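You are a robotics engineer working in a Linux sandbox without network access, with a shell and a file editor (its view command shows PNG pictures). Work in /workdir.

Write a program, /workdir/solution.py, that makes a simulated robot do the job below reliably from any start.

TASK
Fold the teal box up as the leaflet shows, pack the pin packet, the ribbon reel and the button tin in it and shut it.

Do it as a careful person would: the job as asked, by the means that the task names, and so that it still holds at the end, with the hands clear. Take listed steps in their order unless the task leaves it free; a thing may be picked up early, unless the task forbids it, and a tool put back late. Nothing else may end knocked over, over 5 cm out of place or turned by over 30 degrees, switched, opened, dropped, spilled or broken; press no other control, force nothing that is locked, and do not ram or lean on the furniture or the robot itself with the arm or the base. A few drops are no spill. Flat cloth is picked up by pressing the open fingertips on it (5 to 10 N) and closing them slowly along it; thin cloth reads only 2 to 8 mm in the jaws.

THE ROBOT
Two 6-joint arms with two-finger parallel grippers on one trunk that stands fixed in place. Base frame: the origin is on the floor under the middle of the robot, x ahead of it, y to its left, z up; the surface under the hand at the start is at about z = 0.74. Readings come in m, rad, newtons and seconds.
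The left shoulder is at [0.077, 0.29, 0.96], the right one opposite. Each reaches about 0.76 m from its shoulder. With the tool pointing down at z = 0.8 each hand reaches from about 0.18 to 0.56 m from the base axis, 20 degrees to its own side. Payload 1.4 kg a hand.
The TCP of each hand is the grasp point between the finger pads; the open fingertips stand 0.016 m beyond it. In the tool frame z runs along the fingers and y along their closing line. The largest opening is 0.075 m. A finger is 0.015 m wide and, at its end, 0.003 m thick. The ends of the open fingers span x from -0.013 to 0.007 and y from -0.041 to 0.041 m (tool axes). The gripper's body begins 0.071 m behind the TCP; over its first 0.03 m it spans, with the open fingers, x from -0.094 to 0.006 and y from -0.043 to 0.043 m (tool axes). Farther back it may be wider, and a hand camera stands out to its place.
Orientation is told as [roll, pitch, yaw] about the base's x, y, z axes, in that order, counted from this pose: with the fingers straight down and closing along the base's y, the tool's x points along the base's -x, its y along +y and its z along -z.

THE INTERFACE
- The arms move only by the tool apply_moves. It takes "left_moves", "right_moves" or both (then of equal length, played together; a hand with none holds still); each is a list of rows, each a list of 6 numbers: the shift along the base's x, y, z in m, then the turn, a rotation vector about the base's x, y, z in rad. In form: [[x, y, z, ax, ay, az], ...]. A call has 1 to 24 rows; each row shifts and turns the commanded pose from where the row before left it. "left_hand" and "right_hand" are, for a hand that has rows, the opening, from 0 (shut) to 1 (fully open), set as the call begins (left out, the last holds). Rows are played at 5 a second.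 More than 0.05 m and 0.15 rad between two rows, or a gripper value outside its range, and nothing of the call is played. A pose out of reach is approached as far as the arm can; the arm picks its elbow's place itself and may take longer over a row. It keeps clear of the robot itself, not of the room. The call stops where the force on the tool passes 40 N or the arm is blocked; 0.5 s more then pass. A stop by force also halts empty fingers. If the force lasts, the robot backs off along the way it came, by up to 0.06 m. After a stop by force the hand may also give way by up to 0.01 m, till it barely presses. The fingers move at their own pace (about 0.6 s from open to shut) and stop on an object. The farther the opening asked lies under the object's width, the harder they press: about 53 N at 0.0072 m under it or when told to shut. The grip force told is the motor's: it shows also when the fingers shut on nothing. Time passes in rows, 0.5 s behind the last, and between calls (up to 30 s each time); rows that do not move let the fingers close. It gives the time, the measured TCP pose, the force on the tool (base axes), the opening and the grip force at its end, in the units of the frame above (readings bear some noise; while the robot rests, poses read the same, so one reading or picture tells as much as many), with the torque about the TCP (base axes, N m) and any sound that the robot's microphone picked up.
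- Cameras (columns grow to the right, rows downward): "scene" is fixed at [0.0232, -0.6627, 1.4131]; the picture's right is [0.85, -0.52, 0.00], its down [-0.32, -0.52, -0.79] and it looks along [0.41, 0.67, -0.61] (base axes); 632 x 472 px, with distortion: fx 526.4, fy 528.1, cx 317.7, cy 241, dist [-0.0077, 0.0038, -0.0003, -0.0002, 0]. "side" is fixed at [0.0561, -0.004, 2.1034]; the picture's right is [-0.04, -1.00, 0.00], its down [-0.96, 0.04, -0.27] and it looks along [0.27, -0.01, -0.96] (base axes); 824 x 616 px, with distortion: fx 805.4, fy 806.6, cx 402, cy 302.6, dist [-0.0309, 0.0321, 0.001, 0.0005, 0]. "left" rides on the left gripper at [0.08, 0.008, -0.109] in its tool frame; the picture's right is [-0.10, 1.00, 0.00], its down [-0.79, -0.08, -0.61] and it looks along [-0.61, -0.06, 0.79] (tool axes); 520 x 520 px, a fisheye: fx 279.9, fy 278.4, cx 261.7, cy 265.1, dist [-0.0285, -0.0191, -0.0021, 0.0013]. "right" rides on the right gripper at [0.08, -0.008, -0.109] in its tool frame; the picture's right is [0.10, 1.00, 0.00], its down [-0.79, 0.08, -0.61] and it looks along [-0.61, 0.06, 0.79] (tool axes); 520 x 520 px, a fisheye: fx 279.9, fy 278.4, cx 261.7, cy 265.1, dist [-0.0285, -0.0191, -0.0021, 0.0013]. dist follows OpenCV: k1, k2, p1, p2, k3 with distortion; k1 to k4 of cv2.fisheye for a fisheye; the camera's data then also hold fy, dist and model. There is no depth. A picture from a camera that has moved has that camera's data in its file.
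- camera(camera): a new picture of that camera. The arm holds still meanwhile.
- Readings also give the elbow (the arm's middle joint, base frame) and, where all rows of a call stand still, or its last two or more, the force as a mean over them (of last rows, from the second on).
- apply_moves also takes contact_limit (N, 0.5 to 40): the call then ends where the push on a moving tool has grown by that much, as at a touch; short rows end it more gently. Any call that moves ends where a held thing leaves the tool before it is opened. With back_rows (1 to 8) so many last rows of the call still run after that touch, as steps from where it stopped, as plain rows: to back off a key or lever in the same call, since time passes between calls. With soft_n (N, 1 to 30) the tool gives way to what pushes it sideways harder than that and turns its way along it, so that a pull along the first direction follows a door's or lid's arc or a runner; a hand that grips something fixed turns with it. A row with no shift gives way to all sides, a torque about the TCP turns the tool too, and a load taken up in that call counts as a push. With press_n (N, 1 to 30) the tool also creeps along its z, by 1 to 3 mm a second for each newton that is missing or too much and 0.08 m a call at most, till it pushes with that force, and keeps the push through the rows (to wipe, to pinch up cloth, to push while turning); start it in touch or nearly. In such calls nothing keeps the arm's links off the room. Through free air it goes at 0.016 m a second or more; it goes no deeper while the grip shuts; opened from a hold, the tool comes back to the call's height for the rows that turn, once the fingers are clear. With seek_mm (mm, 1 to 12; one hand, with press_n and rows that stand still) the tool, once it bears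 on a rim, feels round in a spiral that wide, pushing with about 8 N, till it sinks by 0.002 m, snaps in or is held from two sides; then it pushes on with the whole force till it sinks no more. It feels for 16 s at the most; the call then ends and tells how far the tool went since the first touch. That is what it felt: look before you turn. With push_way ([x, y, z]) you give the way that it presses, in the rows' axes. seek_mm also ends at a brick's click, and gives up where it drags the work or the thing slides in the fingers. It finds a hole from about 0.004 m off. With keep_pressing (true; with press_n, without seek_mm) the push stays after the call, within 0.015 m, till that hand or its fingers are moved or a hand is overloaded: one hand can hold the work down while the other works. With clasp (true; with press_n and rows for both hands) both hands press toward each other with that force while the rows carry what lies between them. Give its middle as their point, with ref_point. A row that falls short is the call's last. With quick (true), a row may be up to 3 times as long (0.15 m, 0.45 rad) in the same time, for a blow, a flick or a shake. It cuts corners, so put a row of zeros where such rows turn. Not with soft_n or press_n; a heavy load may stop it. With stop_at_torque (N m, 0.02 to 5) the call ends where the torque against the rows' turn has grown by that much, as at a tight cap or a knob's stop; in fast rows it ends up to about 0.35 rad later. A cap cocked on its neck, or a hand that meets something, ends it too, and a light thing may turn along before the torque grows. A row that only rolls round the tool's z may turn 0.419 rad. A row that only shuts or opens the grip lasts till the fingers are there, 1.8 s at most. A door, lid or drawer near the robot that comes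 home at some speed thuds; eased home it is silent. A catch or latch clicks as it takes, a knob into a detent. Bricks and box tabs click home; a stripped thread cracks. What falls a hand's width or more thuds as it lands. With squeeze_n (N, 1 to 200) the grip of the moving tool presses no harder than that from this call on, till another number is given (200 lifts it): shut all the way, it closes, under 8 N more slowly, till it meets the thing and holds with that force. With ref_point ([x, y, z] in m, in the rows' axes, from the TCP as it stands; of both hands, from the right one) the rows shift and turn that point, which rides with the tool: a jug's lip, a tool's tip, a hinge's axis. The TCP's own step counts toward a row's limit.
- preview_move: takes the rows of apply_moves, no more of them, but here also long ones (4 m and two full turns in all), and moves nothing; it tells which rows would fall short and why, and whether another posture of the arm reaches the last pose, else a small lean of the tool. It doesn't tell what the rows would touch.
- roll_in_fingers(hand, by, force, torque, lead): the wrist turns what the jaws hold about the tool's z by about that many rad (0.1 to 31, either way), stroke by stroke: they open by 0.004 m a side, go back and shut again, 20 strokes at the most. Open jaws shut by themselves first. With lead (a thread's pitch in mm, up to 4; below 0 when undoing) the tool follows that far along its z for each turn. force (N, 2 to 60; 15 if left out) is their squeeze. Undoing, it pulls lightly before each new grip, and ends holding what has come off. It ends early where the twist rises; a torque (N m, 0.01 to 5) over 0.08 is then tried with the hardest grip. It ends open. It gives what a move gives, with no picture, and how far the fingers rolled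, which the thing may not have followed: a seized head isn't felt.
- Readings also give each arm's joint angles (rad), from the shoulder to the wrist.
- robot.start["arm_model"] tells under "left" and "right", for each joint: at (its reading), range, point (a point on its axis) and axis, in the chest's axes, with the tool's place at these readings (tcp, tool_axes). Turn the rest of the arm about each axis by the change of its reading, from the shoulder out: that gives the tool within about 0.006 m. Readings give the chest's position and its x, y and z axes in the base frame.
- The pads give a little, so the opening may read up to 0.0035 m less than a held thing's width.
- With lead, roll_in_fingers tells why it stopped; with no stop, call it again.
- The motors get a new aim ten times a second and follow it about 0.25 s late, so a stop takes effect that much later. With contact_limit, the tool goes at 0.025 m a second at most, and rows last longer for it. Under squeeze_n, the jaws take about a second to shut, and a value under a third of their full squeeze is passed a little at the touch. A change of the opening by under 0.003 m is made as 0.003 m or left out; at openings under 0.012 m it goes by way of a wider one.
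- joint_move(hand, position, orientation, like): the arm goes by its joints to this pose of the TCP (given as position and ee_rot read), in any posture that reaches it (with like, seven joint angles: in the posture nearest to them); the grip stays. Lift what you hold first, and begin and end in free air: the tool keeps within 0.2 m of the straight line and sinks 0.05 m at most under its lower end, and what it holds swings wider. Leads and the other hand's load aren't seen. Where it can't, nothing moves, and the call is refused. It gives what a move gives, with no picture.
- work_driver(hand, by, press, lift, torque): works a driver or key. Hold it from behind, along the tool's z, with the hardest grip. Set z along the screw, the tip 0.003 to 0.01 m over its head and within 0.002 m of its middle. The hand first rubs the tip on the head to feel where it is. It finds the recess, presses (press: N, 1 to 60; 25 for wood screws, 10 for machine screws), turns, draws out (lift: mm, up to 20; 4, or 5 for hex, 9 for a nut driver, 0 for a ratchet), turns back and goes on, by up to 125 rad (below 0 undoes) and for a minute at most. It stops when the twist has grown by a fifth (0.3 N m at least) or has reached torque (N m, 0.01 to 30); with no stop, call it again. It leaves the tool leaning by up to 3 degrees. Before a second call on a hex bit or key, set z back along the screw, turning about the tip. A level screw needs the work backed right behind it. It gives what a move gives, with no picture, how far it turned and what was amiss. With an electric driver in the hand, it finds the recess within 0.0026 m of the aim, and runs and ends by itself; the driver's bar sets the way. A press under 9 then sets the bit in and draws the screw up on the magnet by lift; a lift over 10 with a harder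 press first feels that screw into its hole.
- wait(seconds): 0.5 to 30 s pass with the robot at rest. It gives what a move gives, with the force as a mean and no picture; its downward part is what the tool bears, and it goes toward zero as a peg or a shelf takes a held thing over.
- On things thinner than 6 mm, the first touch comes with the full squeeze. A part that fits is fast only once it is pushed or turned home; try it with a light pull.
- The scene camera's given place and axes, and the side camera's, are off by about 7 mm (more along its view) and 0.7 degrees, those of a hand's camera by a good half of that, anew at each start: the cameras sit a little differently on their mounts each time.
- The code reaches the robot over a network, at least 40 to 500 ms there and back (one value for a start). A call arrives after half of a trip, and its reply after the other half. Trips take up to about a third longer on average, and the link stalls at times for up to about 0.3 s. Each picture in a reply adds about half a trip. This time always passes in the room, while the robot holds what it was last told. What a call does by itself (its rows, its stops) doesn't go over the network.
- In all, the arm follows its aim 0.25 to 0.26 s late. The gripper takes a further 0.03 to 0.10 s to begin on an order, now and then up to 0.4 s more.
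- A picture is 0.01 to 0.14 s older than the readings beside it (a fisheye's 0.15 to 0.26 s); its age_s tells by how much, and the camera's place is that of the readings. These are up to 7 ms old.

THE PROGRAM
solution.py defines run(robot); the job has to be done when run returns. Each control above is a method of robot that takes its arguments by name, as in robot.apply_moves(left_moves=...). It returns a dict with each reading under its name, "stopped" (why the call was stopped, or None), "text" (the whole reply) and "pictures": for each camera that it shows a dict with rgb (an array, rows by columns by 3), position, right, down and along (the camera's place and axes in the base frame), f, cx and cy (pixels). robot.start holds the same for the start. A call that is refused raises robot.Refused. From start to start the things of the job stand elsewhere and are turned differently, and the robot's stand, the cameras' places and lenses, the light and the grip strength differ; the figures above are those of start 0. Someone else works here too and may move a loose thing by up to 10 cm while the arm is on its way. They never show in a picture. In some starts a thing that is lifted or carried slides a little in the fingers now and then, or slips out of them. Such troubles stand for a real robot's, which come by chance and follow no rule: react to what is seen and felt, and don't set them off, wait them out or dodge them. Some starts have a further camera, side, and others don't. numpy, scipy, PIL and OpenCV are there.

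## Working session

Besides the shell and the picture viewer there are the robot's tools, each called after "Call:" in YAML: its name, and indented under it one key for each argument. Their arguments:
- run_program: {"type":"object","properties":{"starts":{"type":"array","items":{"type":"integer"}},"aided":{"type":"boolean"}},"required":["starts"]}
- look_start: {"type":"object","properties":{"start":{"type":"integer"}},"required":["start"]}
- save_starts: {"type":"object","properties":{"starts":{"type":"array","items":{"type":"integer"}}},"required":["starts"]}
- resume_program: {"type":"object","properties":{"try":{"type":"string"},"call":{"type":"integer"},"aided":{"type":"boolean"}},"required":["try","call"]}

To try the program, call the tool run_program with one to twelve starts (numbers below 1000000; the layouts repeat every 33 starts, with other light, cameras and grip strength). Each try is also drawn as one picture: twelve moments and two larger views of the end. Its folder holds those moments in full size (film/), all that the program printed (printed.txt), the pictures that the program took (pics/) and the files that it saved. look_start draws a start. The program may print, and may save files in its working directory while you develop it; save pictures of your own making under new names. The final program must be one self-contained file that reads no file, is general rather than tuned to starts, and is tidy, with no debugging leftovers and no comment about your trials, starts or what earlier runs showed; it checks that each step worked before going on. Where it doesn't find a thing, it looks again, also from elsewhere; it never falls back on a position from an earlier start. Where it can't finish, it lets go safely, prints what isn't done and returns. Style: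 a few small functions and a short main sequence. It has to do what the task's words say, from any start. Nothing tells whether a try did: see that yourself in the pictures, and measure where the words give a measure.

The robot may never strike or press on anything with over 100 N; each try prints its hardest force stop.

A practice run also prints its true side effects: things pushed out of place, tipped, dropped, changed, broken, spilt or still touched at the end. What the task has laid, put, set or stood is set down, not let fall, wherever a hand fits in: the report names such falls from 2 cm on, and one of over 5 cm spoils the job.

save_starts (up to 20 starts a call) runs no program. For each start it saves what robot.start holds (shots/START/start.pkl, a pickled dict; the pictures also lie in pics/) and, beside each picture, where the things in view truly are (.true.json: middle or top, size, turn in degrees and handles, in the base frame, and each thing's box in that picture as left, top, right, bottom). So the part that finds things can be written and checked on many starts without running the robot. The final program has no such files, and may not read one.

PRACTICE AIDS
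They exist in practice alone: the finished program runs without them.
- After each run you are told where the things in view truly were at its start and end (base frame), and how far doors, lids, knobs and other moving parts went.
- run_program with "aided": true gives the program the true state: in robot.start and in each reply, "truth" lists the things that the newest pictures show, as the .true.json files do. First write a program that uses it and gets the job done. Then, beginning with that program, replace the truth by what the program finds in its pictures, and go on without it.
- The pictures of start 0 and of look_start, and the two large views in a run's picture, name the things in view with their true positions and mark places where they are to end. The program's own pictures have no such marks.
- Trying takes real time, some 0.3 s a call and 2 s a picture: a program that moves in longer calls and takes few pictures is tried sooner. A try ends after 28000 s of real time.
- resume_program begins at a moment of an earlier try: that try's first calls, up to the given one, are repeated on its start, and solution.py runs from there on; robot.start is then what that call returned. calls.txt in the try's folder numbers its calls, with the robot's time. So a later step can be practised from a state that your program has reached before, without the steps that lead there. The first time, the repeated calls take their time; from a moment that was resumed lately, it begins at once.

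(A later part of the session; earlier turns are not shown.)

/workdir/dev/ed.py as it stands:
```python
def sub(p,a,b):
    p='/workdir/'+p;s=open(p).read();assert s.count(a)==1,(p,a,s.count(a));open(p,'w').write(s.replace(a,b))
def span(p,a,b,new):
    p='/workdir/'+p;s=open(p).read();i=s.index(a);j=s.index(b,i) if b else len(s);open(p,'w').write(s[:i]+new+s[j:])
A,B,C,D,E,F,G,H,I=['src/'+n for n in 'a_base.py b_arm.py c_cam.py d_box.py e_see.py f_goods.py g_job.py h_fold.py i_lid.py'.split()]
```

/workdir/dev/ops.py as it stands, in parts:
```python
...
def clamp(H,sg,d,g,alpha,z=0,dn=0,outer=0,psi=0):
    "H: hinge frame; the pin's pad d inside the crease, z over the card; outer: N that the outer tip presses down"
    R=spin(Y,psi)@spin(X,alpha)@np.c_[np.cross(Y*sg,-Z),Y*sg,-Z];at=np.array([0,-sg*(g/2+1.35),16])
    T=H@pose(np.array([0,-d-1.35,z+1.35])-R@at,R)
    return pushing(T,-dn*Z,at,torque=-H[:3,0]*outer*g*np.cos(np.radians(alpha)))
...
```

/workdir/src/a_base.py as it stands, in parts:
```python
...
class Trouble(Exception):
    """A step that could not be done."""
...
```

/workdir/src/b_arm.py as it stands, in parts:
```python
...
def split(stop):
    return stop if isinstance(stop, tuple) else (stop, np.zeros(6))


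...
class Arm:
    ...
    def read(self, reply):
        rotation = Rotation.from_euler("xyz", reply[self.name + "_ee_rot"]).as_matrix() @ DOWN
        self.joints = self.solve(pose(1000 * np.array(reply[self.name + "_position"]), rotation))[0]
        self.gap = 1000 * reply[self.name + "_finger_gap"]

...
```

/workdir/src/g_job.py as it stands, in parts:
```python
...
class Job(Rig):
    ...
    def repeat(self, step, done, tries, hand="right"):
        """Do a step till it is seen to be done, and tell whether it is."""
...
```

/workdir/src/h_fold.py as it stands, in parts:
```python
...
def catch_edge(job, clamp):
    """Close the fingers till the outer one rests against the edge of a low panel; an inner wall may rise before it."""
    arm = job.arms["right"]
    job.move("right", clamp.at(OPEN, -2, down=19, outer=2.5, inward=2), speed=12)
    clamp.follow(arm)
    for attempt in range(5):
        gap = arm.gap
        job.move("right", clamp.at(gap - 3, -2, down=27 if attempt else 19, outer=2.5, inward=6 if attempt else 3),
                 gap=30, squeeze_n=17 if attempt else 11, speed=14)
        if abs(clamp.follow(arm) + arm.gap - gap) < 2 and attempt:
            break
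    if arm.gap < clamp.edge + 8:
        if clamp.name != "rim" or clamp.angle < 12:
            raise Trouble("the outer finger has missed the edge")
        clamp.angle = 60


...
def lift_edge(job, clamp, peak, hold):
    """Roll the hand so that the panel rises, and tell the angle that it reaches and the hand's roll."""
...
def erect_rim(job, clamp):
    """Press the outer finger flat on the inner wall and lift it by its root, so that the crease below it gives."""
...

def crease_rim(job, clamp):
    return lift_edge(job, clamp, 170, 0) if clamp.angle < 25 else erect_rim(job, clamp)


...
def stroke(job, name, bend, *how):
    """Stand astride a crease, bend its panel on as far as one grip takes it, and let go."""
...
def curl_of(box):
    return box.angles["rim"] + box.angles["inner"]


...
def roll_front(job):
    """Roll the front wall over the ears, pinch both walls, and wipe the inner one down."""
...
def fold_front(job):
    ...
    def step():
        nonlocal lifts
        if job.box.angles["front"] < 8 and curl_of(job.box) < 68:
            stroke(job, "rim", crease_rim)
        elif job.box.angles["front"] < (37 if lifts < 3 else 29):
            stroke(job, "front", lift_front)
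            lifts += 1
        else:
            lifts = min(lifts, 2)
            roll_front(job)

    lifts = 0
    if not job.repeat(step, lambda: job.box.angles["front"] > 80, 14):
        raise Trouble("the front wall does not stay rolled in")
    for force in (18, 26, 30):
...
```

```bash
cd /workdir; python3 dev/fs.py 090 2>&1 | cut -c1-300 | head -30; cat dev/fs.py; cat src/g_job.py
```

```text
150 le0/0/15 le0/0/26 le0/3/30 er(0/71/55)0/39/35 lf12/50/28 lf22/50/28 lf36/50/28 * rf89/80/98
154 le0/0/16 le0/2/27 le0/2/36 er(0/82/52)0/49/39 lf18/50/34 lf30/50/34 lf40/50/34 * rf89/82/97
168 le0/0/15 le0/2/25 !edge er(0/88/52)0/49/39 lf16/49/35 lf25/49/35 lf39/49/35 rf52/49/61 rf52/49/64 rf53/49/64 rf90/78/101 * ph89/86/93
169 le0/3/14 le0/3/25 le0/4/28 er(0/87/45)0/49/34 lf17/49/32 lf40/50/32 * rf89/80/99
171 le0/0/16 le0/0/25 le0/3/30 le0/3/34 er(0/81/54)0/44/38 lf16/47/31 lf23/47/31 lf42/48/31 !something rf52/48/44 rf53/48/61 rf90/78/101 * ph89/85/94
182 le0/3/14 le0/4/25 le0/6/30 er(0/91/46)0/55/34 lf21/55/34 lf43/56/34 rf52/56/48 * rf89/82/97
185 le0/0/16 le0/0/29 !edge er(0/87/50)0/53/38 lf20/53/30 lf41/53/30 * rf89/82/97
188 le0/0/16 le0/0/26 le0/2/30 !edge er(0/58/62)0/33/40 lf12/50/31 lf23/50/31 lf34/50/31 * rf89/81/98
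189 le0/0/13 le0/2/25 !edge er(0/88/48)0/50/37 lf17/50/33 lf37/50/33 rf89/80/99 * ph89/88/92
191 le0/0/15 le0/2/26 le0/2/32 !edge er(0/86/49)0/53/38 lf20/53/31 lf41/53/31 * rf89/82/97
"front wall summary: fs.py RUN..."
import sys,re,glob
for run in sys.argv[1:]:
  for d in sorted(glob.glob(f'/workdir/runs/{run}_start*')):
    out=[];on=False;last=None;prev=None
    for l in open(d+'/log.txt',errors='ignore'):
        if l.startswith('mark fold_ears'): on=True
        if l.startswith('mark fold_front'): break
        if not on: continue
        m=re.match(r'\s+m(\d+) (\w+) r .*?\] g(\d+) f\[.*?\] (\[.*?\]|-)(.*)',l)
        if m:
            a=dict(re.findall(r' (F|Rim|In)(-?\d+)',m[5]));t=f"{a.get('F',0)}/{a.get('Rim',0)}/{a.get('In',0)}"
            if m[2] in('lift_edge','erect_rim','lift_front','roll_front','press_home'): last=m[2]
            if m[2]=='erect_rim': peak=t
            prev=t
        if l.startswith('L') and last:
            out.append(last[0]+last.split('_')[1][0]+(f'({peak})' if last=='erect_rim' else '')+prev);last=None
        if 'TROUBLE' in l: out.append('!'+l.split()[-1])
        if 'click' in l: out.append('*')
    print(d.split('start')[1],*out)


# ---------------------------------------------------------------- keeping track

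BIAS = np.array([0.012, 0.012, 0.012, 0.05, 0.05, 0.05])         # rad that a joint's reading may be off throughout
PLAY = np.array([0.003, 0.005, 0.005, 0.012, 0.012, 0.012])      # and what a posture may add to that
# Places to look from: the fingertips' x, y and height, and the hand's lean and twist.
LOOKOUTS = {"left": [(300, 220, 240, 15, 0), (340, 90, 240, 22, 35), (570, 40, 190, 35, 0), (580, 240, 190, 35, 0),
                     (260, 330, 240, 10, -35), (400, 180, 240, 35, 0)],
            "right": [(290, -200, 240, 15, 0), (330, -360, 240, 15, 50), (300, -60, 240, 15, -35), (400, -260, 240, 35, 0),
                      (570, -90, 190, 35, 0)]}
PARKS = {"left": pose([250, 420, 960], DOWN), "right": pose([250, -420, 960], DOWN)}


def leaning(point, toward, lean, at=TIP, twist=0.0):
    """A hand that leans toward a side with its camera under it, and is then twisted about the vertical."""
    toward = unit(toward * (X + Y))
    tool = hand_at(point, -sin(lean) * toward - cos(lean) * Z, np.cross(toward, Z), at)
    return about(np.asarray(point, float), spin(Z, twist)) @ tool


class Job(Rig):
    """The rig with what it has seen: the box, the goods and the errors of its own readings."""

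    def __init__(self, robot):
        super().__init__(robot)
        self.box, self.unsure, self.tray = Box((420, -150, -90)), (), None
        self.loose, self.boxed = {}, {}      # where the goods were seen, and where in the box
        self.bias, self.doubt = np.zeros(12), np.diag(np.r_[BIAS, BIAS, 30, 30, 10] ** 2)
        self.station = None      # where the box is to be worked on, and how it is held down there
        self.cramped = False     # whether a hand has found no room since the box was last put there
        self.shut_at = None      # where the box was when its lid went home
        self.seen_from, self.picture, self.mount_miss = None, None, dict.fromkeys(HANDS, np.inf)

    @property
    def goods(self):
        return {**self.loose, **{name: self.box.frame() @ place for name, place in self.boxed.items()}}

    def found(self, name, place):
        self.loose[name], self.boxed[name] = place, inverse(self.box.frame()) @ place
        if not self.box.holds(place[:3, 3]):
            del self.boxed[name]

    def take_in(self, reply):
        super().take_in(reply)
        self.seen_from = None

    def shoot(self, hand):
        """Take a picture; while the fingers are open it also tells how the camera is mounted."""
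        arm, self.picture = self.arms[hand], View(self.robot.camera(camera=hand)["pictures"][hand])
        if self.mount_miss[hand] > 0.3 and arm.gap > OPEN - 1:
            mount, miss = find_mount(self.picture, hand)
            if miss < self.mount_miss[hand]:
                arm.mount, self.mount_miss[hand] = mount, miss
        return self.picture

    def look(self, hand, reach=120, turns=40):
        """Look at the box with a hand's camera and tell whether it was made out."""
        arm, view = self.arms[hand], self.shoot(hand)
        own = np.arange(6) + 6 * HANDS.index(hand)
        bias, spread = self.bias[own], np.sqrt(np.diag(self.doubt)[own] + PLAY ** 2)

        def camera_at(error):
            return arm.forward(arm.joints + error) @ arm.mount

        score, *sight = see_box(self.box, view, camera_at, bias, spread, self.unsure)
        if score < 0.75:
            box = search_box(self.box, view, camera_at(bias), reach, np.arange(-turns, turns + 1, 4))
            box = search_box(box, view, camera_at(bias), 30, np.arange(-6, 7, 2))
            better, *other = see_box(box, view, camera_at, bias, spread, self.unsure)
            if better > max(score + 0.1, 0.55):
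                score, sight, self.box = better, other, box
        if score < 0.5:
            return False
        arm.error = self.absorb(own, *sight)
        self.unsure, self.seen_from = (), hand
        return True

    def absorb(self, own, angles, angle_spreads, stiffness, pull):
        """Weigh a sight against what was known, for a box that lay still, shifted a little or was moved."""
        mean = np.r_[self.bias, self.box.place, np.zeros(6), angles]
        unit_rows = np.eye(len(mean))
        to_state = np.r_[unit_rows[own] + unit_rows[15:21], unit_rows[12:15], unit_rows[21:]]
        stiffness, pull = to_state.T @ stiffness @ to_state, to_state.T @ (pull - stiffness @ to_state @ mean)
        trials = []
        for shift in (1, 7, 40):
            prior = block_diag(self.doubt + np.diag(np.r_[[0] * 12, shift, shift, shift / 2.5] ** 2),
                               np.diag(np.r_[PLAY, angle_spreads] ** 2))
            gain = unit_rows + stiffness @ prior
            doubt = prior @ np.linalg.inv(gain)
            trials.append((pull @ doubt @ pull - np.linalg.slogdet(gain)[1], doubt))
        doubt = max(trials, key=lambda trial: trial[0])[1]
        mean = mean + doubt @ pull
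        self.bias, self.doubt, self.box = mean[:12], doubt[:15, :15], box_of(to_state @ mean)
        self.box.place[2] = (self.box.place[2] + 290) % 360 - 290
        return (to_state @ mean)[:6]

    def travel(self, hand, target, over=65, **options):
        """Go through free air to a pose, with the fingertips at least so high over the table on the way."""
        arm = self.arms[hand]
        target = arm.in_reach(target)
        if distance(arm.goal(), target) > 35:
            skin = skin_points(self.box)
            skin[:, 3] = 0.09 * (skin[:, 2] - TABLE)
            start, *tools = arm.flight(target, over, skin)
            if distance(arm.goal(), start) > 8:
                self.move(hand, start, speed=25)
            if arm.adrift:
                self.realign(hand)
            self.play(hand, [split(tool) for tool in tools], rest=1, free=True, **options)
        if distance(arm.goal(), target) > 0.1:
            self.move(hand, target, rest=1, free=True, **options)
        self.settle(hand)

    def lookout(self, hand, index):
        x, y, height, lean, twist = LOOKOUTS[hand][index]
        point = np.array([x, y, TABLE + height])
        self.travel(hand, leaning(point, self.arms[hand].base - point, lean, twist=twist), gap=OPEN, squeeze_n=200)

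    def find_box(self, hand):
        """Look for the box from high up, from one place after another."""
        for index in range(len(LOOKOUTS[hand])):
            self.lookout(hand, index)
            if self.look(hand, reach=240, turns=180):
                return
        raise Trouble("the box is not to be seen")

    def see(self, hand):
        if not self.look(hand):
            self.find_box(hand)

    def hover(self, hand, target, **options):
        """Go to a pose over the box and look; if the box is not where it was, the step has to be planned anew."""
        before = self.box.frame()
        if self.seen_from != hand or distance(self.arms[hand].goal(), target) > 30:
            self.travel(hand, target, **options)
            self.see(hand)
        if distance(before, self.box.frame()) > 25 or distance(self.arms[hand].goal(), target) > 45:
            raise Trouble("the box has moved")

    def room(self, hand, stops):
        other = self.arms[HANDS[hand == "left"]]
        return self.arms[hand].room(stops, other.balls(other.joints + other.error) + [0, 0, 0, 12])

    def choose(self, hand, options, route):
        """The first of some options whose route has ample room, else the one with the most."""
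        arm = self.arms[hand]

        def merit(index):
            stops = route(*options[index])
            twist = abs(arm.solve(split(stops[0])[0])[0][5] - arm.joints[5])
            return min(self.room(hand, stops), 0.2) - 0.1 * index / len(options) - 0.02 * twist

        best = options[max(range(len(options)), key=merit)]
        if self.room(hand, route(*best)) < -0.02:
            raise NoRoom(f"the {hand} hand has no room for a step")
        return best

    def let_go(self, hand):
        """Stop pushing, open the fingers and draw the hand away; over the box's floor it goes straight up."""
        arm = self.arms[hand]
        here = arm.where()
        away = raised(here, 25) if hand == "left" or self.boxed and arm.lowest(here) < TABLE + 40 else drawn_back(here, 25)
        for stop in (here, away, raised(away, 45)):
            try:
                self.move(hand, arm.in_reach(stop), gap=OPEN, squeeze_n=200, speed=25)
            except Trouble:
                continue

    def park(self, hand):
        arm = self.arms[hand]
        if arm.load.any():
            self.let_go(hand)
        if distance(arm.goal(), PARKS[hand]) > 30:
            self.travel(hand, PARKS[hand], gap=OPEN)

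    def repeat(self, step, done, tries, hand="right"):
        """Do a step till it is seen to be done, and tell whether it is."""
        for _ in range(tries):
            if done():
                return True
            try:
                step()
            except Trouble as trouble:
                self.note(trouble)
                self.cramped |= isinstance(trouble, NoRoom)
                if self.seen_from != hand:
                    self.let_go(hand)
            if self.seen_from != hand:
                self.see(hand)
        return done()

    def note(self, trouble):
        print("trying again:", trouble)
```

```bash
cd /workdir; grep -n "erect_rim\|catch_edge\|close_in\|^L\|level" runs/097_start145/log.txt | cut -c1-200 | awk 'NR>0' | grep -n "" | sed -n '1,400p' | grep -B14 -A4 erect_rim | cut -c1-220 | head -60
```

```text
51:133:L178 t439 r s0.65 [ 392. -354.  -15.] d[ 2.  -6.7 -0.7] LS89 LF95 LB90 RS81 RF92 RB84 
52:136:  m181 level r tip[ -17. -135.    0.] off[-1.  1. -1.] g75 f[-0. -1. 10.] [ 390. -347.  -14.] LS88 LF91 RS84 RF90
53:137:  m182 catch_edge r tip[ -17. -135.    0.] off[-1.  1. -1.] g75 f[-0. -2. 22.] [ 390. -347.  -14.] LS88 LF91 RS84 RF90
54:138:  m183 catch_edge r tip[ -17. -132.    1.] off[-1.  1. -1.] g70 f[ 0. -4. 19.] [ 390. -347.  -14.] LS88 LF91 RS84 RF90
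55:139:  m184 catch_edge r tip[ -17. -131.    0.] off[-1. -0. -1.] g70 f[ 1. -8. 26.] [ 390. -347.  -14.] LS88 LF91 RS84 RF90
56:143:L188 t462 r s0.66 [ 392. -354.  -15.] d[ 1.6 -6.8 -0.8] In20 LS89 LF94 LB91 RS81 RF91 RB85 | In20/13 Rim-1/3
57:146:  m191 level r tip[ -17. -132.    1.] off[-1.  2. -1.] g75 f[ 1. -1. 14.] [ 390. -347.  -14.] Rim3 In13 LS88 LF91 RS84 RF90
58:147:  m192 catch_edge r tip[ -17. -132.    1.] off[-1.  1. -1.] g75 f[-0. -1. 19.] [ 390. -347.  -14.] Rim3 In13 LS88 LF91 RS84 RF90
59:148:  m193 catch_edge r tip[ -17. -130.    1.] off[-1.  1. -1.] g69 f[-0. -4. 16.] [ 390. -347.  -14.] Rim3 In13 LS88 LF91 RS84 RF90
60:149:  m194 catch_edge r tip[ -19. -128.   -1.] off[-3. -0. -2.] g69 f[ 1. -9. 24.] [ 390. -347.  -14.] Rim3 In14 LS88 LF91 RS84 RF90
61:153:L198 t480 r s0.67 [ 392. -354.  -15.] d[ 1.6 -6.9 -0.8] In32 LS89 LF94 LB91 RS82 RF90 RB86 | In32/27 Rim-1/4
62:156:  m201 level r tip[ -18. -129.   -0.] off[-2.  1. -1.] g75 f[ 1. -0. 10.] [ 390. -347.  -14.] Rim4 In27 LS88 LF91 RS84 RF90
63:157:  m202 close_in r tip[ -18. -130.    0.] off[-2.  0. -1.] g75 f[ 0. -2. 24.] [ 390. -347.  -14.] Rim4 In27 LS88 LF91 RS84 RF90
64:158:  m203 close_in r tip[ -18. -125.    1.] off[-2. -2. -1.] g68 f[ 1. -4. 22.] [ 390. -348.  -14.] Rim4 In30 LS88 LF91 RS84 RF90
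65:159:  m204 erect_rim r tip[ -20. -122.    3.] off[ -4. -13.  -0.] g66 f[-0. -7. 25.] [ 390. -348.  -14.] Rim4 In40 LS88 LF91 RS84 RF90
66:160:  m205 erect_rim r tip[ -18. -111.    3.] off[-2. 10. -4.] g33 f[ 3.  1. 23.] [ 390. -347.  -14.] Rim18 In77 LS88 LF91 RS84 RF90
67:161:  m206 erect_rim r tip[ -18. -110.    3.] off[-2. -7. -3.] g24 f[-0. -5. 27.] [ 390. -347.  -14.] Rim26 In81 LS88 LF91 RS84 RF90
68:162:  m207 erect_rim r tip[ -20. -106.    5.] off[-4. -7. -5.] g19 f[ -4. -10.  24.] [ 390. -347.  -14.] Rim35 In95 LS88 LF91 RS89 RF94
69:165:L211 t507 r s0.61 [ 391. -353.  -15.] d[ 1.4 -6.4 -0.8] Rim37 In35 LS89 LF95 LB91 RS82 RF90 RB86 | In35/54 Rim37/17
70:168:  m214 close_in r tip[ -18. -105.   -0.] off[-2.  2. -1.] g75 f[ 1. -3. 17.] [ 390. -347.  -14.] Rim17 In54 LS88 LF93 RS84 RF90
71:169:  m215 close_in r tip[-18. -97.  -0.] off[-2.  2. -2.] g58 f[ 0. -2. 21.] [ 390. -347.  -14.] Rim22 In67 LS88 LF93 RS84 RF90
72:173:L220 t527 r s0.71 [ 392. -353.  -15.] d[ 1.6 -6.3 -0.8] F16 Rim8 In62 LS89 LF94 LB91 RS81 RF90 RB86 | In62/54 Rim8/18
```

```bash
cd /workdir; python3 dev/fs.py 083 084 085 086 087 088 089 092 095 096 2>&1 | cut -c1-200 | awk 'NF>1' | head -90
```

```text
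101 le0/2/16 le0/2/25 le0/3/30 !edge er(0/89/51)0/49/38 lf19/49/32 lf30/49/32 * rf89/80/98
106 le0/0/15 le0/0/27 le0/3/31 er(0/72/58)0/39/36 lf13/50/31 lf21/50/31 lf34/50/31 rf52/50/57 rf89/79/100 * ph89/86/93
108 le0/3/7 le0/3/14 le0/4/20 le0/5/25 er(0/75/47)0/42/32 lf12/49/29 lf21/50/29 rf53/56/32 rf64/54/50 !reach !moved !moved lf53/50/47 rf53/24/62
111 le0/0/15 le0/0/25 le0/2/33 er(0/78/51)0/43/37 lf15/48/32 lf24/48/32 lf38/49/32 rf89/78/100 * ph89/85/94
114 le0/0/9 le0/2/20 le0/3/28 !edge er(0/75/52)0/42/36 lf15/47/32 lf29/48/32 rf90/75/104 * ph89/83/96
115 le0/0/13 le0/0/23 le0/3/27 !edge er(0/82/48)0/46/36 lf16/48/32 lf32/48/32 rf89/79/100 * ph89/84/95
120 le0/0/16 le0/0/26 le0/0/32 er(0/80/54)0/45/39 lf17/48/33 lf39/48/33 rf90/78/101 * ph89/84/95
124 le0/0/16 le0/0/26 le0/3/31 !edge er(0/91/52)0/54/39 lf19/55/33 lf29/55/33 * rf89/82/97
126 le0/0/16 le0/0/27 le0/0/31 !edge er(0/68/56)0/38/40 lf15/47/34 lf30/47/34 rf90/77/102 * ph89/85/94
129 le0/2/15 le0/2/26 le0/4/33 er(0/91/47)0/50/37 lf18/51/32 lf28/51/32 lf39/51/32 rf52/51/62 rf89/79/100 * ph89/88/91
99 le0/0/16 le0/2/26 le0/2/32 er(0/65/70)0/34/38 lf13/49/30 lf21/49/30 lf39/49/30 rf89/80/99 * ph89/85/94
133 le0/0/17 le0/0/28 !edge er(0/83/49)0/46/37 lf18/47/34 lf38/47/34 rf90/77/102 * ph89/87/92
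137 le0/2/13 le0/3/22 le0/4/28 er(0/83/45)0/47/34 lf15/50/32 lf28/50/32 lf42/50/32 * rf89/80/99
139 le0/0/16 le0/0/26 le0/0/31 le0/0/35 er(0/84/48)0/47/38 lf17/48/34 lf25/48/34 lf37/48/34 rf52/48/61 rf90/78/101 * ph89/85/94
140 le0/0/16 le0/0/28 le0/2/33 !edge er(0/86/52)0/46/38 lf16/47/33 lf25/47/33 lf39/47/33 * rf89/80/99
141 le0/3/12 le0/3/18 le0/4/22 le0/6/24 !edge er(0/87/42)0/49/33 lf16/49/31 lf35/49/31 * rf89/80/98
142 le0/0/14 le0/0/25 le0/2/29 !edge er(0/77/54)0/43/38 lf17/47/33 lf38/47/33 rf90/76/103 * ph89/86/93
143 le0/0/14 le0/2/26 !edge !edge lf3/61/36 lf20/61/33 lf27/62/33 !something rf51/58/33 rf52/62/47 rf89/73/99 ph52/57/57 ph52/58/57 ph52/56/57 !catch * rf89/84/96
145 le0/0/15 le0/0/24 le0/3/31 er(0/72/56)0/40/37 lf17/46/37 lf31/46/37 lf39/46/37 rf52/47/61 rf90/77/101 * ph89/84/95
146 le0/0/15 le0/0/25 le0/2/31 !edge er(0/86/55)0/52/39 lf18/52/33 lf29/52/33 lf38/52/33 rf52/52/61 * rf89/81/98
147 le0/2/14 le0/3/24 le0/4/30 !edge er(0/88/48)0/49/37 !one lf18/49/34 lf31/49/34 lf42/49/34 rf52/49/61 rf53/48/63 rf90/78/101 * ph89/84/95
151 le0/0/16 le0/0/27 le0/0/35 er(0/78/52)0/43/38 lf16/48/32 lf26/48/32 lf40/48/32 rf52/48/62 rf90/78/100 * ph89/84/95
157 le0/0/17 le0/0/26 le0/3/32 er(0/72/55)0/40/37 lf14/48/31 lf24/48/31 lf40/48/31 * rf89/81/98
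227 le0/0/12 le0/2/22 le0/4/26 le0/4/32 er(0/85/45)0/47/36 lf11/38/30 lf8/45/34 !reach lf8/48/35 !fingers !fingers !fingers !fingers !fingers !fingers !reach !fingers !fingers !fingers lf21/48/35 lf31
229 le0/4/11 le0/5/19 !edge !should !edge lf3/54/31 lf12/54/31 lf21/54/31 lf40/54/30 * rf89/82/97
237 le0/0/17 le0/0/25 le0/0/33 !edge er(0/94/50)0/62/40 lf18/55/33 lf15/48/31 lf9/50/33 lf9/62/39 lf14/62/40 lf8/62/40 lf8/62/40 !one lf8/62/40 lf23/62/37 !in lf42/62/37 rf52/60/54 * rf89/83/96
238 le0/0/16 le0/0/28 le0/0/32 er(0/79/51)0/44/38 lf17/49/34 lf40/49/34 rf52/49/62 rf90/76/102 * ph89/83/96
239 le0/0/16 le0/2/27 !edge er(0/67/61)0/36/36 lf13/49/29 lf24/50/29 lf42/49/29 rf90/78/101 * ph89/89/90
240 le0/2/11 le0/3/19 le0/5/23 !edge er(0/76/50)0/42/34 lf12/49/32 lf22/49/32 lf40/49/32 !one rf52/49/34 * rf89/80/99
241 le0/2/13 le0/2/23 le0/4/29 !edge !edge er(0/83/45)0/50/38 lf19/50/38 lf34/50/37 lf41/50/37 * rf89/82/98
242 le0/0/10 le0/0/21 le0/0/27 !edge er(0/58/68)0/31/40 lf10/47/31 lf18/47/32 lf26/47/32 lf39/47/32 rf90/78/101 * ph89/83/96
```

```bash
cd /workdir; cat > dev/es.py <<'E'
"erect strokes: es.py RUN..."
import sys,re,glob
rows=[]
for run in sys.argv[1:]:
  for d in sorted(glob.glob(f'/workdir/runs/{run}_start*')):
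    try: L=open(d+'/log.txt',errors='ignore').read().split('\n')
    except: continue
    ms=[];est=None
    for l in L:
        if l.startswith('L'):
            a=dict(re.findall(r' (F|Rim|In)(-?\d+)',l.split('|')[0])); est=(int(a.get('F',0)),int(a.get('Rim',0)),int(a.get('In',0)))
            ms.append(('L',est))
        m=re.match(r'\s+m(\d+) (\w+) r tip\[(.*?)\].*?\] g(\d+) f\[.*?\] (\[.*?\]|-)(.*)',l)
        if m:
            a=dict(re.findall(r' (F|Rim|In)(-?\d+)',m[6]))
            ms.append((m[2],int(m[4]),int(a.get('Rim',0)),int(a.get('In',0))))
    for i,m in enumerate(ms):
        if m[0]=='erect_rim' and ms[i-1][0]!='erect_rim':
            j=i
            while ms[j][0]!='L': j-=1
            k=i
            while k<len(ms) and ms[k][0]=='erect_rim': k+=1
            rows.append((ms[j+1][2]+ms[j+1][3] if len(ms[j+1])>2 else 0,f"{run}/{d.split('start')[1]} est{ms[j][1]} via {ms[i-1][0]} g{ms[i-1][1]} {ms[i-1][2]}/{ms[i-1][3]} -> "+' '.join(f'g{x[1]}:{x[2]}/{x[3]}' for x in ms[i:k])))
for r in sorted(rows): print(*r)
E
python3 dev/es.py 086 087 088 089 090 092 096 097 | cut -c1-170
```

```text
27 097/229 est(0, -2, 30) via catch_edge g33 23/67 -> g33:32/60 g23:72/39 g22:80/38 g17:92/39
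30 097/238 est(0, -2, 32) via close_in g67 0/32 -> g45:12/61 g25:43/57 g24:54/54 g18:76/53
31 097/145 est(0, 0, 32) via close_in g68 4/30 -> g66:4/40 g33:18/77 g24:26/81 g19:35/95
31 097/168 est(0, 0, 31) via close_in g68 0/33 -> g54:8/56 g25:38/60 g24:53/55 g18:71/55
31 097/171 est(0, 0, 32) via close_in g68 0/32 -> g59:6/50 g25:32/66 g24:48/59 g18:67/56
32 087/137 est(0, 2, 27) via close_in g56 11/43 -> g34:22/70 g24:63/46 g24:71/44 g18:83/45
32 090/169 est(0, 3, 27) via close_in g57 10/43 -> g35:22/70 g25:62/46 g24:70/45 g18:87/45
32 092/238 est(0, 0, 31) via close_in g52 7/54 -> g34:16/76 g25:56/53 g23:71/49 g19:79/51
32 097/146 est(0, -3, 35) via close_in g65 2/33 -> g44:12/59 g26:46/54 g24:64/47 g19:81/45
32 097/151 est(0, -2, 33) via close_in g68 0/34 -> g48:10/61 g26:47/54 g24:57/51 g20:75/52
33 090/150 est(2, 3, 26) via close_in g57 7/47 -> g35:17/74 g24:46/55 g22:55/54 g18:71/55
34 087/145 est(2, 2, 28) via close_in g66 0/36 -> g36:14/72 g24:42/59 g23:53/56 g18:72/56
34 097/237 est(0, 0, 34) via close_in g56 6/48 -> g35:17/74 g28:64/50 g26:82/46 g20:79/52
35 087/139 est(0, 16, 20) via close_in g57 5/52 -> g37:14/76 g27:61/51 g26:74/48 g21:84/48
35 087/151 est(0, 15, 17) via close_in g58 4/48 -> g35:12/78 g26:49/55 g24:64/51 g20:78/52
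35 087/157 est(0, 0, 31) via close_in g56 8/48 -> g35:18/74 g25:48/53 g25:56/52 g19:72/55
35 097/182 est(0, 0, 34) via close_in g56 10/47 -> g36:21/70 g25:63/44 g24:69/44 g19:85/45
36 090/182 est(2, 4, 27) via close_in g56 11/48 -> g37:26/67 g26:76/42 g24:89/42
36 090/182 est(2, 4, 27) via play g18 91/46 -> g18:91/46
36 092/227 est(0, 13, 15) via close_in g56 7/44 -> g33:16/74 g25:53/48 g23:68/47 g19:85/45
36 092/242 est(3, 2, 28) via close_in g52 7/61 -> g37:15/78 g24:44/58 g24:50/60 g19:58/68
36 097/143 est(0, -3, 39) via close_in g57 6/51 -> g38:15/75 g27:54/50 g26:60/50 g22:75/52
37 087/140 est(2, 3, 29) via close_in g58 6/52 -> g38:14/77 g26:57/52 g25:68/50 g19:86/52
37 090/171 est(2, 3, 30) via close_in g52 8/56 -> g37:18/75 g27:69/47 g26:82/47 g19:81/54
37 092/240 est(0, 14, 17) via close_in g54 13/45 -> g34:24/68 g25:60/46 g24:66/44 g19:76/50
37 097/147 est(0, -3, 38) via close_in g52 7/56 -> g36:14/76 g27:57/50 g26:64/50 g21:77/51
38 090/154 est(0, 14, 17) via close_in g53 6/55 -> g36:15/76 g26:59/53 g24:78/49
38 090/154 est(0, 14, 17) via play g19 82/52 -> g19:82/52
38 092/241 est(3, 2, 27) via close_in g52 10/54 -> g35:19/74 g25:61/50 g23:77/47
38 092/241 est(3, 2, 27) via play g17 83/45 -> g17:83/45
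38 097/139 est(0, -2, 40) via close_in g56 5/55 -> g38:14/77 g29:62/51 g28:73/50 g21:71/63
39 087/141 est(0, 16, 20) via close_in g54 14/50 -> g38:26/66 g28:70/39 g27:76/39 g20:87/42
39 087/147 est(3, 2, 30) via close_in g56 11/54 -> g38:22/72 g25:67/47 g24:78/46 g19:88/48
39 090/168 est(2, 2, 35) via close_in g52 9/61 -> g40:17/75 g28:69/47 g26:79/47 g22:88/52
39 090/189 est(5, 3, 27) via close_in g53 11/55 -> g38:22/72 g25:70/47 g23:80/46 g18:88/48
41 087/133 est(0, 17, 21) via close_in g53 11/55 -> g39:18/74 g28:67/47 g26:76/47 g22:83/49
41 090/188 est(0, 4, 36) via close_in g54 10/54 -> g37:18/75 g29:52/53 g29:58/52 g21:58/62
41 092/239 est(0, 5, 35) via close_in g53 13/53 -> g37:24/69 g30:56/49 g29:62/48 g22:67/61
42 087/142 est(2, 16, 20) via close_in g54 12/55 -> g39:19/73 g28:64/50 g26:70/49 g21:77/54
42 087/146 est(2, 3, 37) via close_in g54 10/58 -> g40:18/75 g29:82/46 g27:89/45
42 087/146 est(2, 3, 37) via play g21 86/55 -> g21:86/55
42 090/185 est(0, 18, 23) via close_in g55 12/57 -> g43:20/71 g29:82/43 g28:89/43
42 090/185 est(0, 18, 23) via play g23 87/50 -> g23:87/50
42 090/191 est(3, 15, 19) via close_in g52 11/55 -> g38:19/72 g27:68/47 g26:82/46
42 090/191 est(3, 15, 19) via play g20 86/49 -> g20:86/49
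44 092/237 est(2, 3, 39) via close_in g54 10/59 -> g41:19/74 g30:106/41 g30:109/37
44 092/237 est(2, 3, 39) via play g22 94/50 -> g22:94/50
```

```bash
cd /workdir/dev; cat > e98.py <<'E'
from ed import *
sub(H, '''    if arm.gap < clamp.edge + 8:
        if clamp.name != "rim" or clamp.angle < 12:
            raise Trouble("the outer finger has missed the edge")
        clamp.angle = 60
''', '''    if arm.gap < clamp.edge + 8 and (clamp.name != "rim" or clamp.angle < 12):
        raise Trouble("the outer finger has missed the edge")
''')
sub(H, '''def crease_rim(job, clamp):
    return lift_edge(job, clamp, 170, 0) if clamp.angle < 25 else erect_rim(job, clamp)
''', '''def crease_rim(job, clamp, patient):
    """Lift the inner wall by its edge as long as that stops the finger, and by its root once it rises before it."""
    stopped_at = clamp.edge + 8 if clamp.angle < 25 else 60 if patient else np.inf
    return lift_edge(job, clamp, 170, 0) if job.arms["right"].gap >= stopped_at else erect_rim(job, clamp)
''')
sub(H, '''        nonlocal lifts
        if job.box.angles["front"] < 8 and curl_of(job.box) < 68:
            stroke(job, "rim", crease_rim)
        elif job.box.angles["front"] < (37 if lifts < 3 else 29):
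            stroke(job, "front", lift_front)
            lifts += 1
        else:
            lifts = min(lifts, 2)
            roll_front(job)

    lifts = 0
    if not job.repeat(step, lambda: job.box.angles["front"] > 80, 14):
''', '''        nonlocal curls, lifts
        if job.box.angles["front"] < 8 and curl_of(job.box) < 68:
            stroke(job, "rim", crease_rim, curls < 5)
            curls += 1
        elif job.box.angles["front"] < (37 if lifts < 4 else 29):
            stroke(job, "front", lift_front)
            lifts += 1
        else:
            lifts = min(lifts, 3)
            roll_front(job)

    curls = lifts = 0
    if not job.repeat(step, lambda: job.box.angles["front"] > 80, 16):
''')
E
PYTHONPATH=. python3 e98.py; cd ..; cat src/j_main.py; cat src/i_lid.py
```

```text
# ---------------------------------------------------------------- the job

STEPS = {"finding the box and the goods": survey, "folding the side walls": fold_sides, "folding the ears": fold_ears,
         "locking the front wall": fold_front, "folding the back wall and the lid": fold_lid, "packing": pack,
         "shutting the box": shut}


def attempt(job, step, tries):
    """Do a step, anew if it fails, and tell whether it was done."""
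    for _ in range(tries):
        try:
            step(job)
            return True
        except (Trouble, job.robot.Refused) as trouble:
            job.note(trouble)
            for hand in HANDS:
                job.let_go(hand)
    return False


def run(robot):
    job = Job(robot)
    for index, step in enumerate(STEPS.values()):
        if not attempt(job, step, 2):
            print("Not done:", ", ".join(list(STEPS)[index:]))
            break
    for hand in HANDS:
        attempt(job, lambda job: job.park(hand), 2)


# ---------------------------------------------------------------- back wall and lid

def wing_grip(box, back, push=0.0):
    """The hand that pinches the left wing, with the back wall at an angle."""
    frames, axes = box.bent({"back": back, "lid": 0, "left wing": 90}).panels(), box.frame()[:3, :3]
    _, along, normal = frames["lid"][:3, :3].T
    tool = hand_at(carry(frames["left wing"], 14 * Y) + 8.5 * along, axes @ spin(X, 0.4 * back - 8) @ -Z, -axes[:, 0])
    return pushing(tool, push * (normal - along))


def lift_by_wing(job):
    """Lift the lid off the table by a wing, till the back wall keeps it high enough for a finger to get under it."""
    steady(job)
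    start = job.box.angles["back"]
    job.hover("right", raised(wing_grip(job.box, start)[0], 65), gap=OPEN)
    job.unsure = ["back", "lid", "left wing"]
    job.move("right", wing_grip(job.box, start), gap=45, speed=12)
    if not 1 < job.grip("right", 0, 12, rest=4) < 6:
        raise Trouble("the wing is not between the fingers")
    job.move("right", *[wing_grip(job.box, back, 3) for back in np.linspace(start, 57, 7)[1:]])
    job.wait(5)
    job.move("right", *[wing_grip(job.box, back) for back in (55, 45, 36, 28)], speed=20)
    job.box = job.box.bent({"back": 23})
    job.grip("right", 35)
    job.move("right", drawn_back(job.arms["right"].goal(), 60))
    job.move("right", raised(job.arms["right"].goal(), 20), gap=OPEN, rest=1, free=True)


def corner(box, back, lid, roll, gap=OPEN, reach=100.0, off=0.0, tilt=21.0, push=0.0, along=0.0):
    """The hand astride the lid's end: the rear fingertip is on the lid, and roll swings the other round the flap.

    It pushes (N) against the lid's face, and along the lid toward its crease.
    """
    frame = box.bent({"back": back, "lid": lid}).panels()["lid"]
    rotation, rear = spin(X, roll) @ spin(Y, -tilt), TIP - gap / 2 * Y
    tool = frame @ hand_at(np.array([0, reach, -CARD / 2 - off]), rotation @ Z, rotation @ Y, rear)
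    return pushing(tool, push * frame[:3, 2] - along * frame[:3, 1], rear)


def raising_way(box):
    """From beyond the lid's end, round it and on till the back wall is up."""
    back, lid = box.angles["back"], box.angles["lid"]
    roll = np.clip(128 - back - lid, 20, 104)
    entry = corner(box, back, lid, roll, reach=112, off=18, tilt=24)[0]
    marks = [mark for mark in [(45, 4, 85, OPEN, 108), (65, 5, 68, OPEN, 106), (90, 6, 42, OPEN, 108)] if mark[2] < roll - 6]
    return ([drawn_back(entry, 55), entry] + [corner(box, *mark, push=1.5) for mark in marks]
            + [corner(box, 91, max(14, lid), 13, reach=107, push=2)])


def raise_lid(job):
    """Get astride the lid's end and bring the back wall up against the ears."""
    steady(job)
    job.choose("right", [()], lambda: raising_way(job.box))
    job.hover("right", raised(raising_way(job.box)[0], 45), gap=OPEN, over=130)
    way, job.unsure = raising_way(job.box), RAISED
    job.move("right", way[0], rest=1, free=True)
    job.move("right", *way[1:], speed=12, rest=1)


def set_back_wall(job):
    raise_lid(job)
    job.wait(6)
    job.box = job.box.bent({"back": 48, "lid": 2})
    job.move("right", *raising_way(job.box)[-2::-1], speed=20, rest=1)


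def fold_back(job):
    for step, enough in ((lift_by_wing, 17), (set_back_wall, 36)):
        if not job.repeat(lambda: step(job), lambda: job.box.angles["back"] > enough, 3):
            raise Trouble("the back wall does not come up")


def fold_lid(job):
    job.station = PACKING
    for name in WINGS:
        crease_up(job, name, 87, peak=164, hold=8)
    crease_up(job, "flap", 68, peak=123, hold=5)      # no farther: its spring keeps the lid shut
    fold_back(job)


def pinch_flap(job):
    """Stand the lid up and fold the flap in against it; tell the lid's angle."""
    raise_lid(job)
    lid = max(14, job.box.angles["lid"])
    job.box = job.box.bent({"back": 91, "lid": lid})
    job.look("right")
    job.unsure = RAISED
    for roll, gap, reach, push, along in ((14, 64, 103, 2, 1), (23, 57, 101, 2, 2), (31, 49, 100, 2, 4), (36, 41, 100, 2.5, 5.5),
                                          (36, 34, 100, 2.5, 5.5), (36, 34, 100, 2.5, 3.5)):
        job.move("right", corner(job.box, 91, lid, roll, max(gap, 39), reach, push=push, along=along), gap=gap, speed=10, slips=0)
    job.box = job.box.bent({"flap": 123})
    return lid


def tuck_in(job):
    """Bring the lid down with its flap pinched in, let the flap out against the front wall, and press it home."""
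    lid = pinch_flap(job)
    holding = job.arms["left"].where()
    job.move("left", holding, drawn_back(holding, 70), speed=25)
    job.park("left")
    job.move("right", *[corner(job.box, 90 + share, 79 + share * (lid - 79), 36, 39, tilt=21 * share, push=2.5, along=3 * share)
                        for share in (0.8, 0.6, 0.4, 0.2, 0)], speed=14, rest=1)
    job.insist("right", [(corner(job.box, 90, lid, roll, gap, tilt=0, push=2.5), gap)
                         for lid, roll, gap in ((79, 34, 39), (79, 24, 44), (80, 13, 51), (82, 3, 60))], most=3, slack=14)
    home = [corner(job.box, 90, 90, -6, 60, tilt=0, push=push) for push in (8, 18, 0)]
    job.move("right", *home[:2], speed=8, rest=3)
    if carry(job.arms["right"].where(), TIP)[2] > TABLE + 49:
        raise Trouble("the lid does not go home")
    job.box, job.shut_at = job.box.bent(SHUT), job.box.frame()
    job.move("right", home[2], raised(home[2][0], 160), gap=OPEN, speed=20, rest=1)
    job.lookout("right", 0)


def is_shut(job):
    """Whether the lid was felt to go home and is seen to have stayed there."""
    back, lid = job.box.angles["back"], job.box.angles["lid"]
    return (job.shut_at is not None and distance(job.shut_at, job.box.frame()) < 40 and not job.unsure
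            and back > 78 and lid > 80 and back + lid > 172)


def shut(job):
    """The back wall stands up only as long as the lid's crease is stiff, so there is no new try once that has given."""
    job.station = CLOSING
    fold_back(job)
    job.repeat(lambda: tuck_in(job), lambda: job.box.angles["lid"] > 40, 3)
    if not is_shut(job):
        raise Trouble("the lid does not stay shut")


# ---------------------------------------------------------------- packing

SLOTS = {PACKET: (36, 8), REEL: (-32, 38), TIN: (-30, -26)}
SETTING_WAYS = {PACKET: (-90, 90), REEL: (-90, -70, -110, 90, 45, 20), TIN: (-90, -70, -110, 90, 70)}
PAD = np.array([-2, 0, 8.0])      # the point of the tool that goes to the middle of a thing


def is_packed(job, name):
    """Whether a thing lies in the box, clear of where the wings and the flap come down."""
    x, y, _ = (local := inverse(job.box.frame()) @ job.goods[name])[:3, 3]
    half = np.abs(local[:2, :2]) @ SIZES[name] / 2 if name == PACKET else np.array(SIZES[name]) / 2
    return abs(x) + half[0] < 71 and -64 < y - half[1] and y + half[1] < 76


def spot_thing(job, hand, name, reach):
    """Find a thing anew in the last picture, near where it was."""
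    arm, middle = job.arms[hand], job.goods[name][:3, 3].copy()
    for _ in range(2):
        inside = job.box.holds(middle)
        middle[2] = TABLE + TALL / 2 + (CARD if inside else TRAY)
        score, place = see_thing(name, job.picture, arm.where() @ arm.mount, middle, reach)
        middle, reach = place[:3, 3].copy(), 16
        if inside == job.box.holds(middle):
            break
    if score > 0.5:
        job.found(name, place)
    return score > 0.5


def search_thing(job, name):
    """Look for a thing from high up, with one hand after the other."""
    for hand, index in [(hand, index) for hand in HANDS for index in range(len(LOOKOUTS[hand]))]:
        job.park(HANDS[hand == "left"])
        job.lookout(hand, index)
        job.look(hand)
        if spot_thing(job, hand, name, 330):
            return
    raise Trouble(f"the {name} is not to be seen")


def grip_round(middle, lean, toward, short):
    """The hand round a thing, leaning toward a heading, and so far short of the thing's middle."""
    way = spin(Z, toward) @ X
    return leaning(middle + 2 * Z + short * way, way, lean, PAD)


def taking_grip(job, name, lean, toward, short):
    if name == PACKET:
        toward += (heading(job.goods[name][:3, 0]) - toward + 90) % 180 - 90
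    return grip_round(job.goods[name][:3, 3], lean, toward, short)


def setting_grip(job, name, lean, toward, short):
    return grip_round(carry(job.box.frame(), np.r_[SLOTS[name], CARD + TALL / 2]), lean, toward + job.box.place[2], short)


def plan_carry(job, name, tried):
    """The hand that has the most room at a thing and at its slot, and how it stands at each; ways tried count less."""
    others = [np.r_[place[:3, 3], 12] for other, place in job.goods.items() if other != name]
    obstacles = np.r_[others, skin_points(job.box)]
    parked = {hand: job.arms[other].balls(job.arms[other].solve(PARKS[other])[0]) for hand, other in (HANDS, HANDS[::-1])}

    def ease(arm, grip):
        balls = np.concatenate([arm.balls(arm.solve(grip)[0]) + [0, 0, height, 0] for height in (0, 25, 50)])
        clear = min(clearance(balls, obstacles), (balls[:, 2] - balls[:, 3]).min() - TABLE + 6)
        room = arm.room([grip, raised(grip, 70)], parked[arm.name])
        return min(room, 10 * room, clear / 35, 0.16)

    plans, leans = [], (0, 7, 14, 21, 28, 35, 42, 47, 51, 53)
    for short in (0, SIZES[name][0] / 3 - 9):
        for hand, arm in job.arms.items():
            ways = heading(arm.base - job.goods[name][:3, 3]) + np.array([0, -25, 25, -50, 50, -80, 80, 180])
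            if name != PACKET and name in job.boxed:
                ways = job.box.place[2] + np.array([-90, 90])
            stretch = max(0, np.linalg.norm((job.goods[name][:3, 3] - arm.base)[:2]) - 480)
            takes = {take: ease(arm, taking_grip(job, name, *take)) - 0.0002 * stretch
                     - 0.025 * sum(1 + (take[0] == old[0]) for used, old, _ in tried if used == hand)
                     for take in product(leans, ways, [short])}
            puts = {put: ease(arm, setting_grip(job, name, *put)) for put in product(leans, SETTING_WAYS[name], [short])}
            plans += [(takes[take] + puts[put] - 0.001 * take[0] - 0.005 * abs(take[0] - put[0])
                       - 0.0004 * abs(abs(put[1]) - 90) - 0.03 * bool(short), hand, take, put)
                      for take in takes for put in puts if abs(take[0] - put[0]) < 38]
        if max(plans)[0] > 0.19:
            break
    merit, *plan = max(plans)
    if merit < -0.3:
        raise Trouble(f"the {name} is out of reach")
    return plan


def pick_up(job, name, hand, take):
    """Take a thing where it is seen from just above."""
    arm, width, before = job.arms[hand], SIZES[name][1], job.goods[name]
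    job.park(HANDS[hand == "left"])
    arm.error = job.bias.reshape(2, 6)[HANDS.index(hand)].copy()
    job.travel(hand, raised(taking_grip(job, name, *take), 85), over=100, gap=OPEN)
    job.shoot(hand)
    if not spot_thing(job, hand, name, 130):
        search_thing(job, name)
    if np.linalg.norm((job.goods[name] - before)[:2, 3]) > 25:
        raise Trouble(f"the {name} has moved")
    grip = taking_grip(job, name, *take)
    job.move(hand, raised(grip, 50), raised(grip, 26), gap=width + (14 if name in job.boxed else 22), rest=1, free=True)
    job.settle(hand)
    job.move(hand, grip, speed=8, rest=1)
    if (arm.where() - grip)[2, 3] > 13 or not width - 5 < job.grip(hand, 0, 20, rest=4) < width + 4:
        job.move(hand, raised(grip, 60), gap=width + 14, squeeze_n=200)
        raise Trouble(f"the {name} is not between the fingers")


def over_slot(job, name, hand, put, height):
    """Bring a held thing over its slot, look at the box once more, and tell the grip that sets it down."""
    for extra in (0, 70, 0, 0):
        before = job.box.frame()
        job.travel(hand, raised(setting_grip(job, name, *put), height + extra), over=70)
        if job.look(hand) and not extra and distance(before, job.box.frame()) < 25:
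            slot = setting_grip(job, name, *put)
            if job.room(hand, [slot]) > -0.02:
                return slot
    raise Trouble("the box is not where the hand can fill it")


def set_down(job, name, hand, grip, droop):
    """Lower a held thing till it stands, let go of it and see where it lies."""
    arm = job.arms[hand]
    try:
        if arm.gap > SIZES[name][1] - 6:
            job.travel(hand, raised(grip, 55 + droop))
            job.move(hand, raised(grip, 8 + droop), grip, pushing(raised(grip, -2), -(3 + droop / 4) * Z), speed=8, rest=1)
    finally:
        job.found(name, pose(carry(arm.where(), PAD), spin(Z, heading(arm.where()[:3, 1]) + 90)))
        arm.cargo = arm.cargo[:0]
        job.grip(hand, SIZES[name][1] + 7)
        job.move(hand, raised(arm.where(), 6), arm.in_reach(raised(arm.where(), 75)), speed=15)
        job.move(hand, arm.in_reach(raised(arm.goal(), 50)), gap=OPEN, rest=1, free=True)
        job.look(hand)
        for other in set(job.boxed) - {name}:
            spot_thing(job, hand, other, 20)
        if not spot_thing(job, hand, name, 150):
            search_thing(job, name)


def put_in(job, name, hand, take, put):
    """Carry a thing low over the wall into its slot; where that can't be done, it is put back."""
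    arm, droop = job.arms[hand], (SIZES[name][0] / 2 + take[2]) * sin(abs(take[0] - put[0]))
    pick_up(job, name, hand, take)
    grip, (length, width) = arm.goal(), SIZES[name]
    corners = np.array(list(product((-length, length), (-width, width), [-TALL]))) / 2
    arm.cargo = carry(inverse(grip) @ job.goods[name], corners)
    try:
        job.move(hand, raised(grip, 54 + droop), speed=12)
        grip = over_slot(job, name, hand, put, 57 + droop)
    finally:
        set_down(job, name, hand, grip, droop)


def pack(job):
    for name in list(SLOTS) * 2:
        tried = []
        for _ in range(5):
            if not is_packed(job, name):
                try:
                    if job.arms["left"].load.any():
                        job.let_go("left")
                    if distance(job.box.frame(), clear_of_tray(job, PACKING[0]).frame()) > 60:
                        bring(job, PACKING[0])
                    tried.append(plan_carry(job, name, tried))
                    put_in(job, name, *tried[-1])
                except Trouble as trouble:
                    job.note(trouble)
        if not is_packed(job, name):
            raise Trouble(f"the {name} could not be packed")
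```

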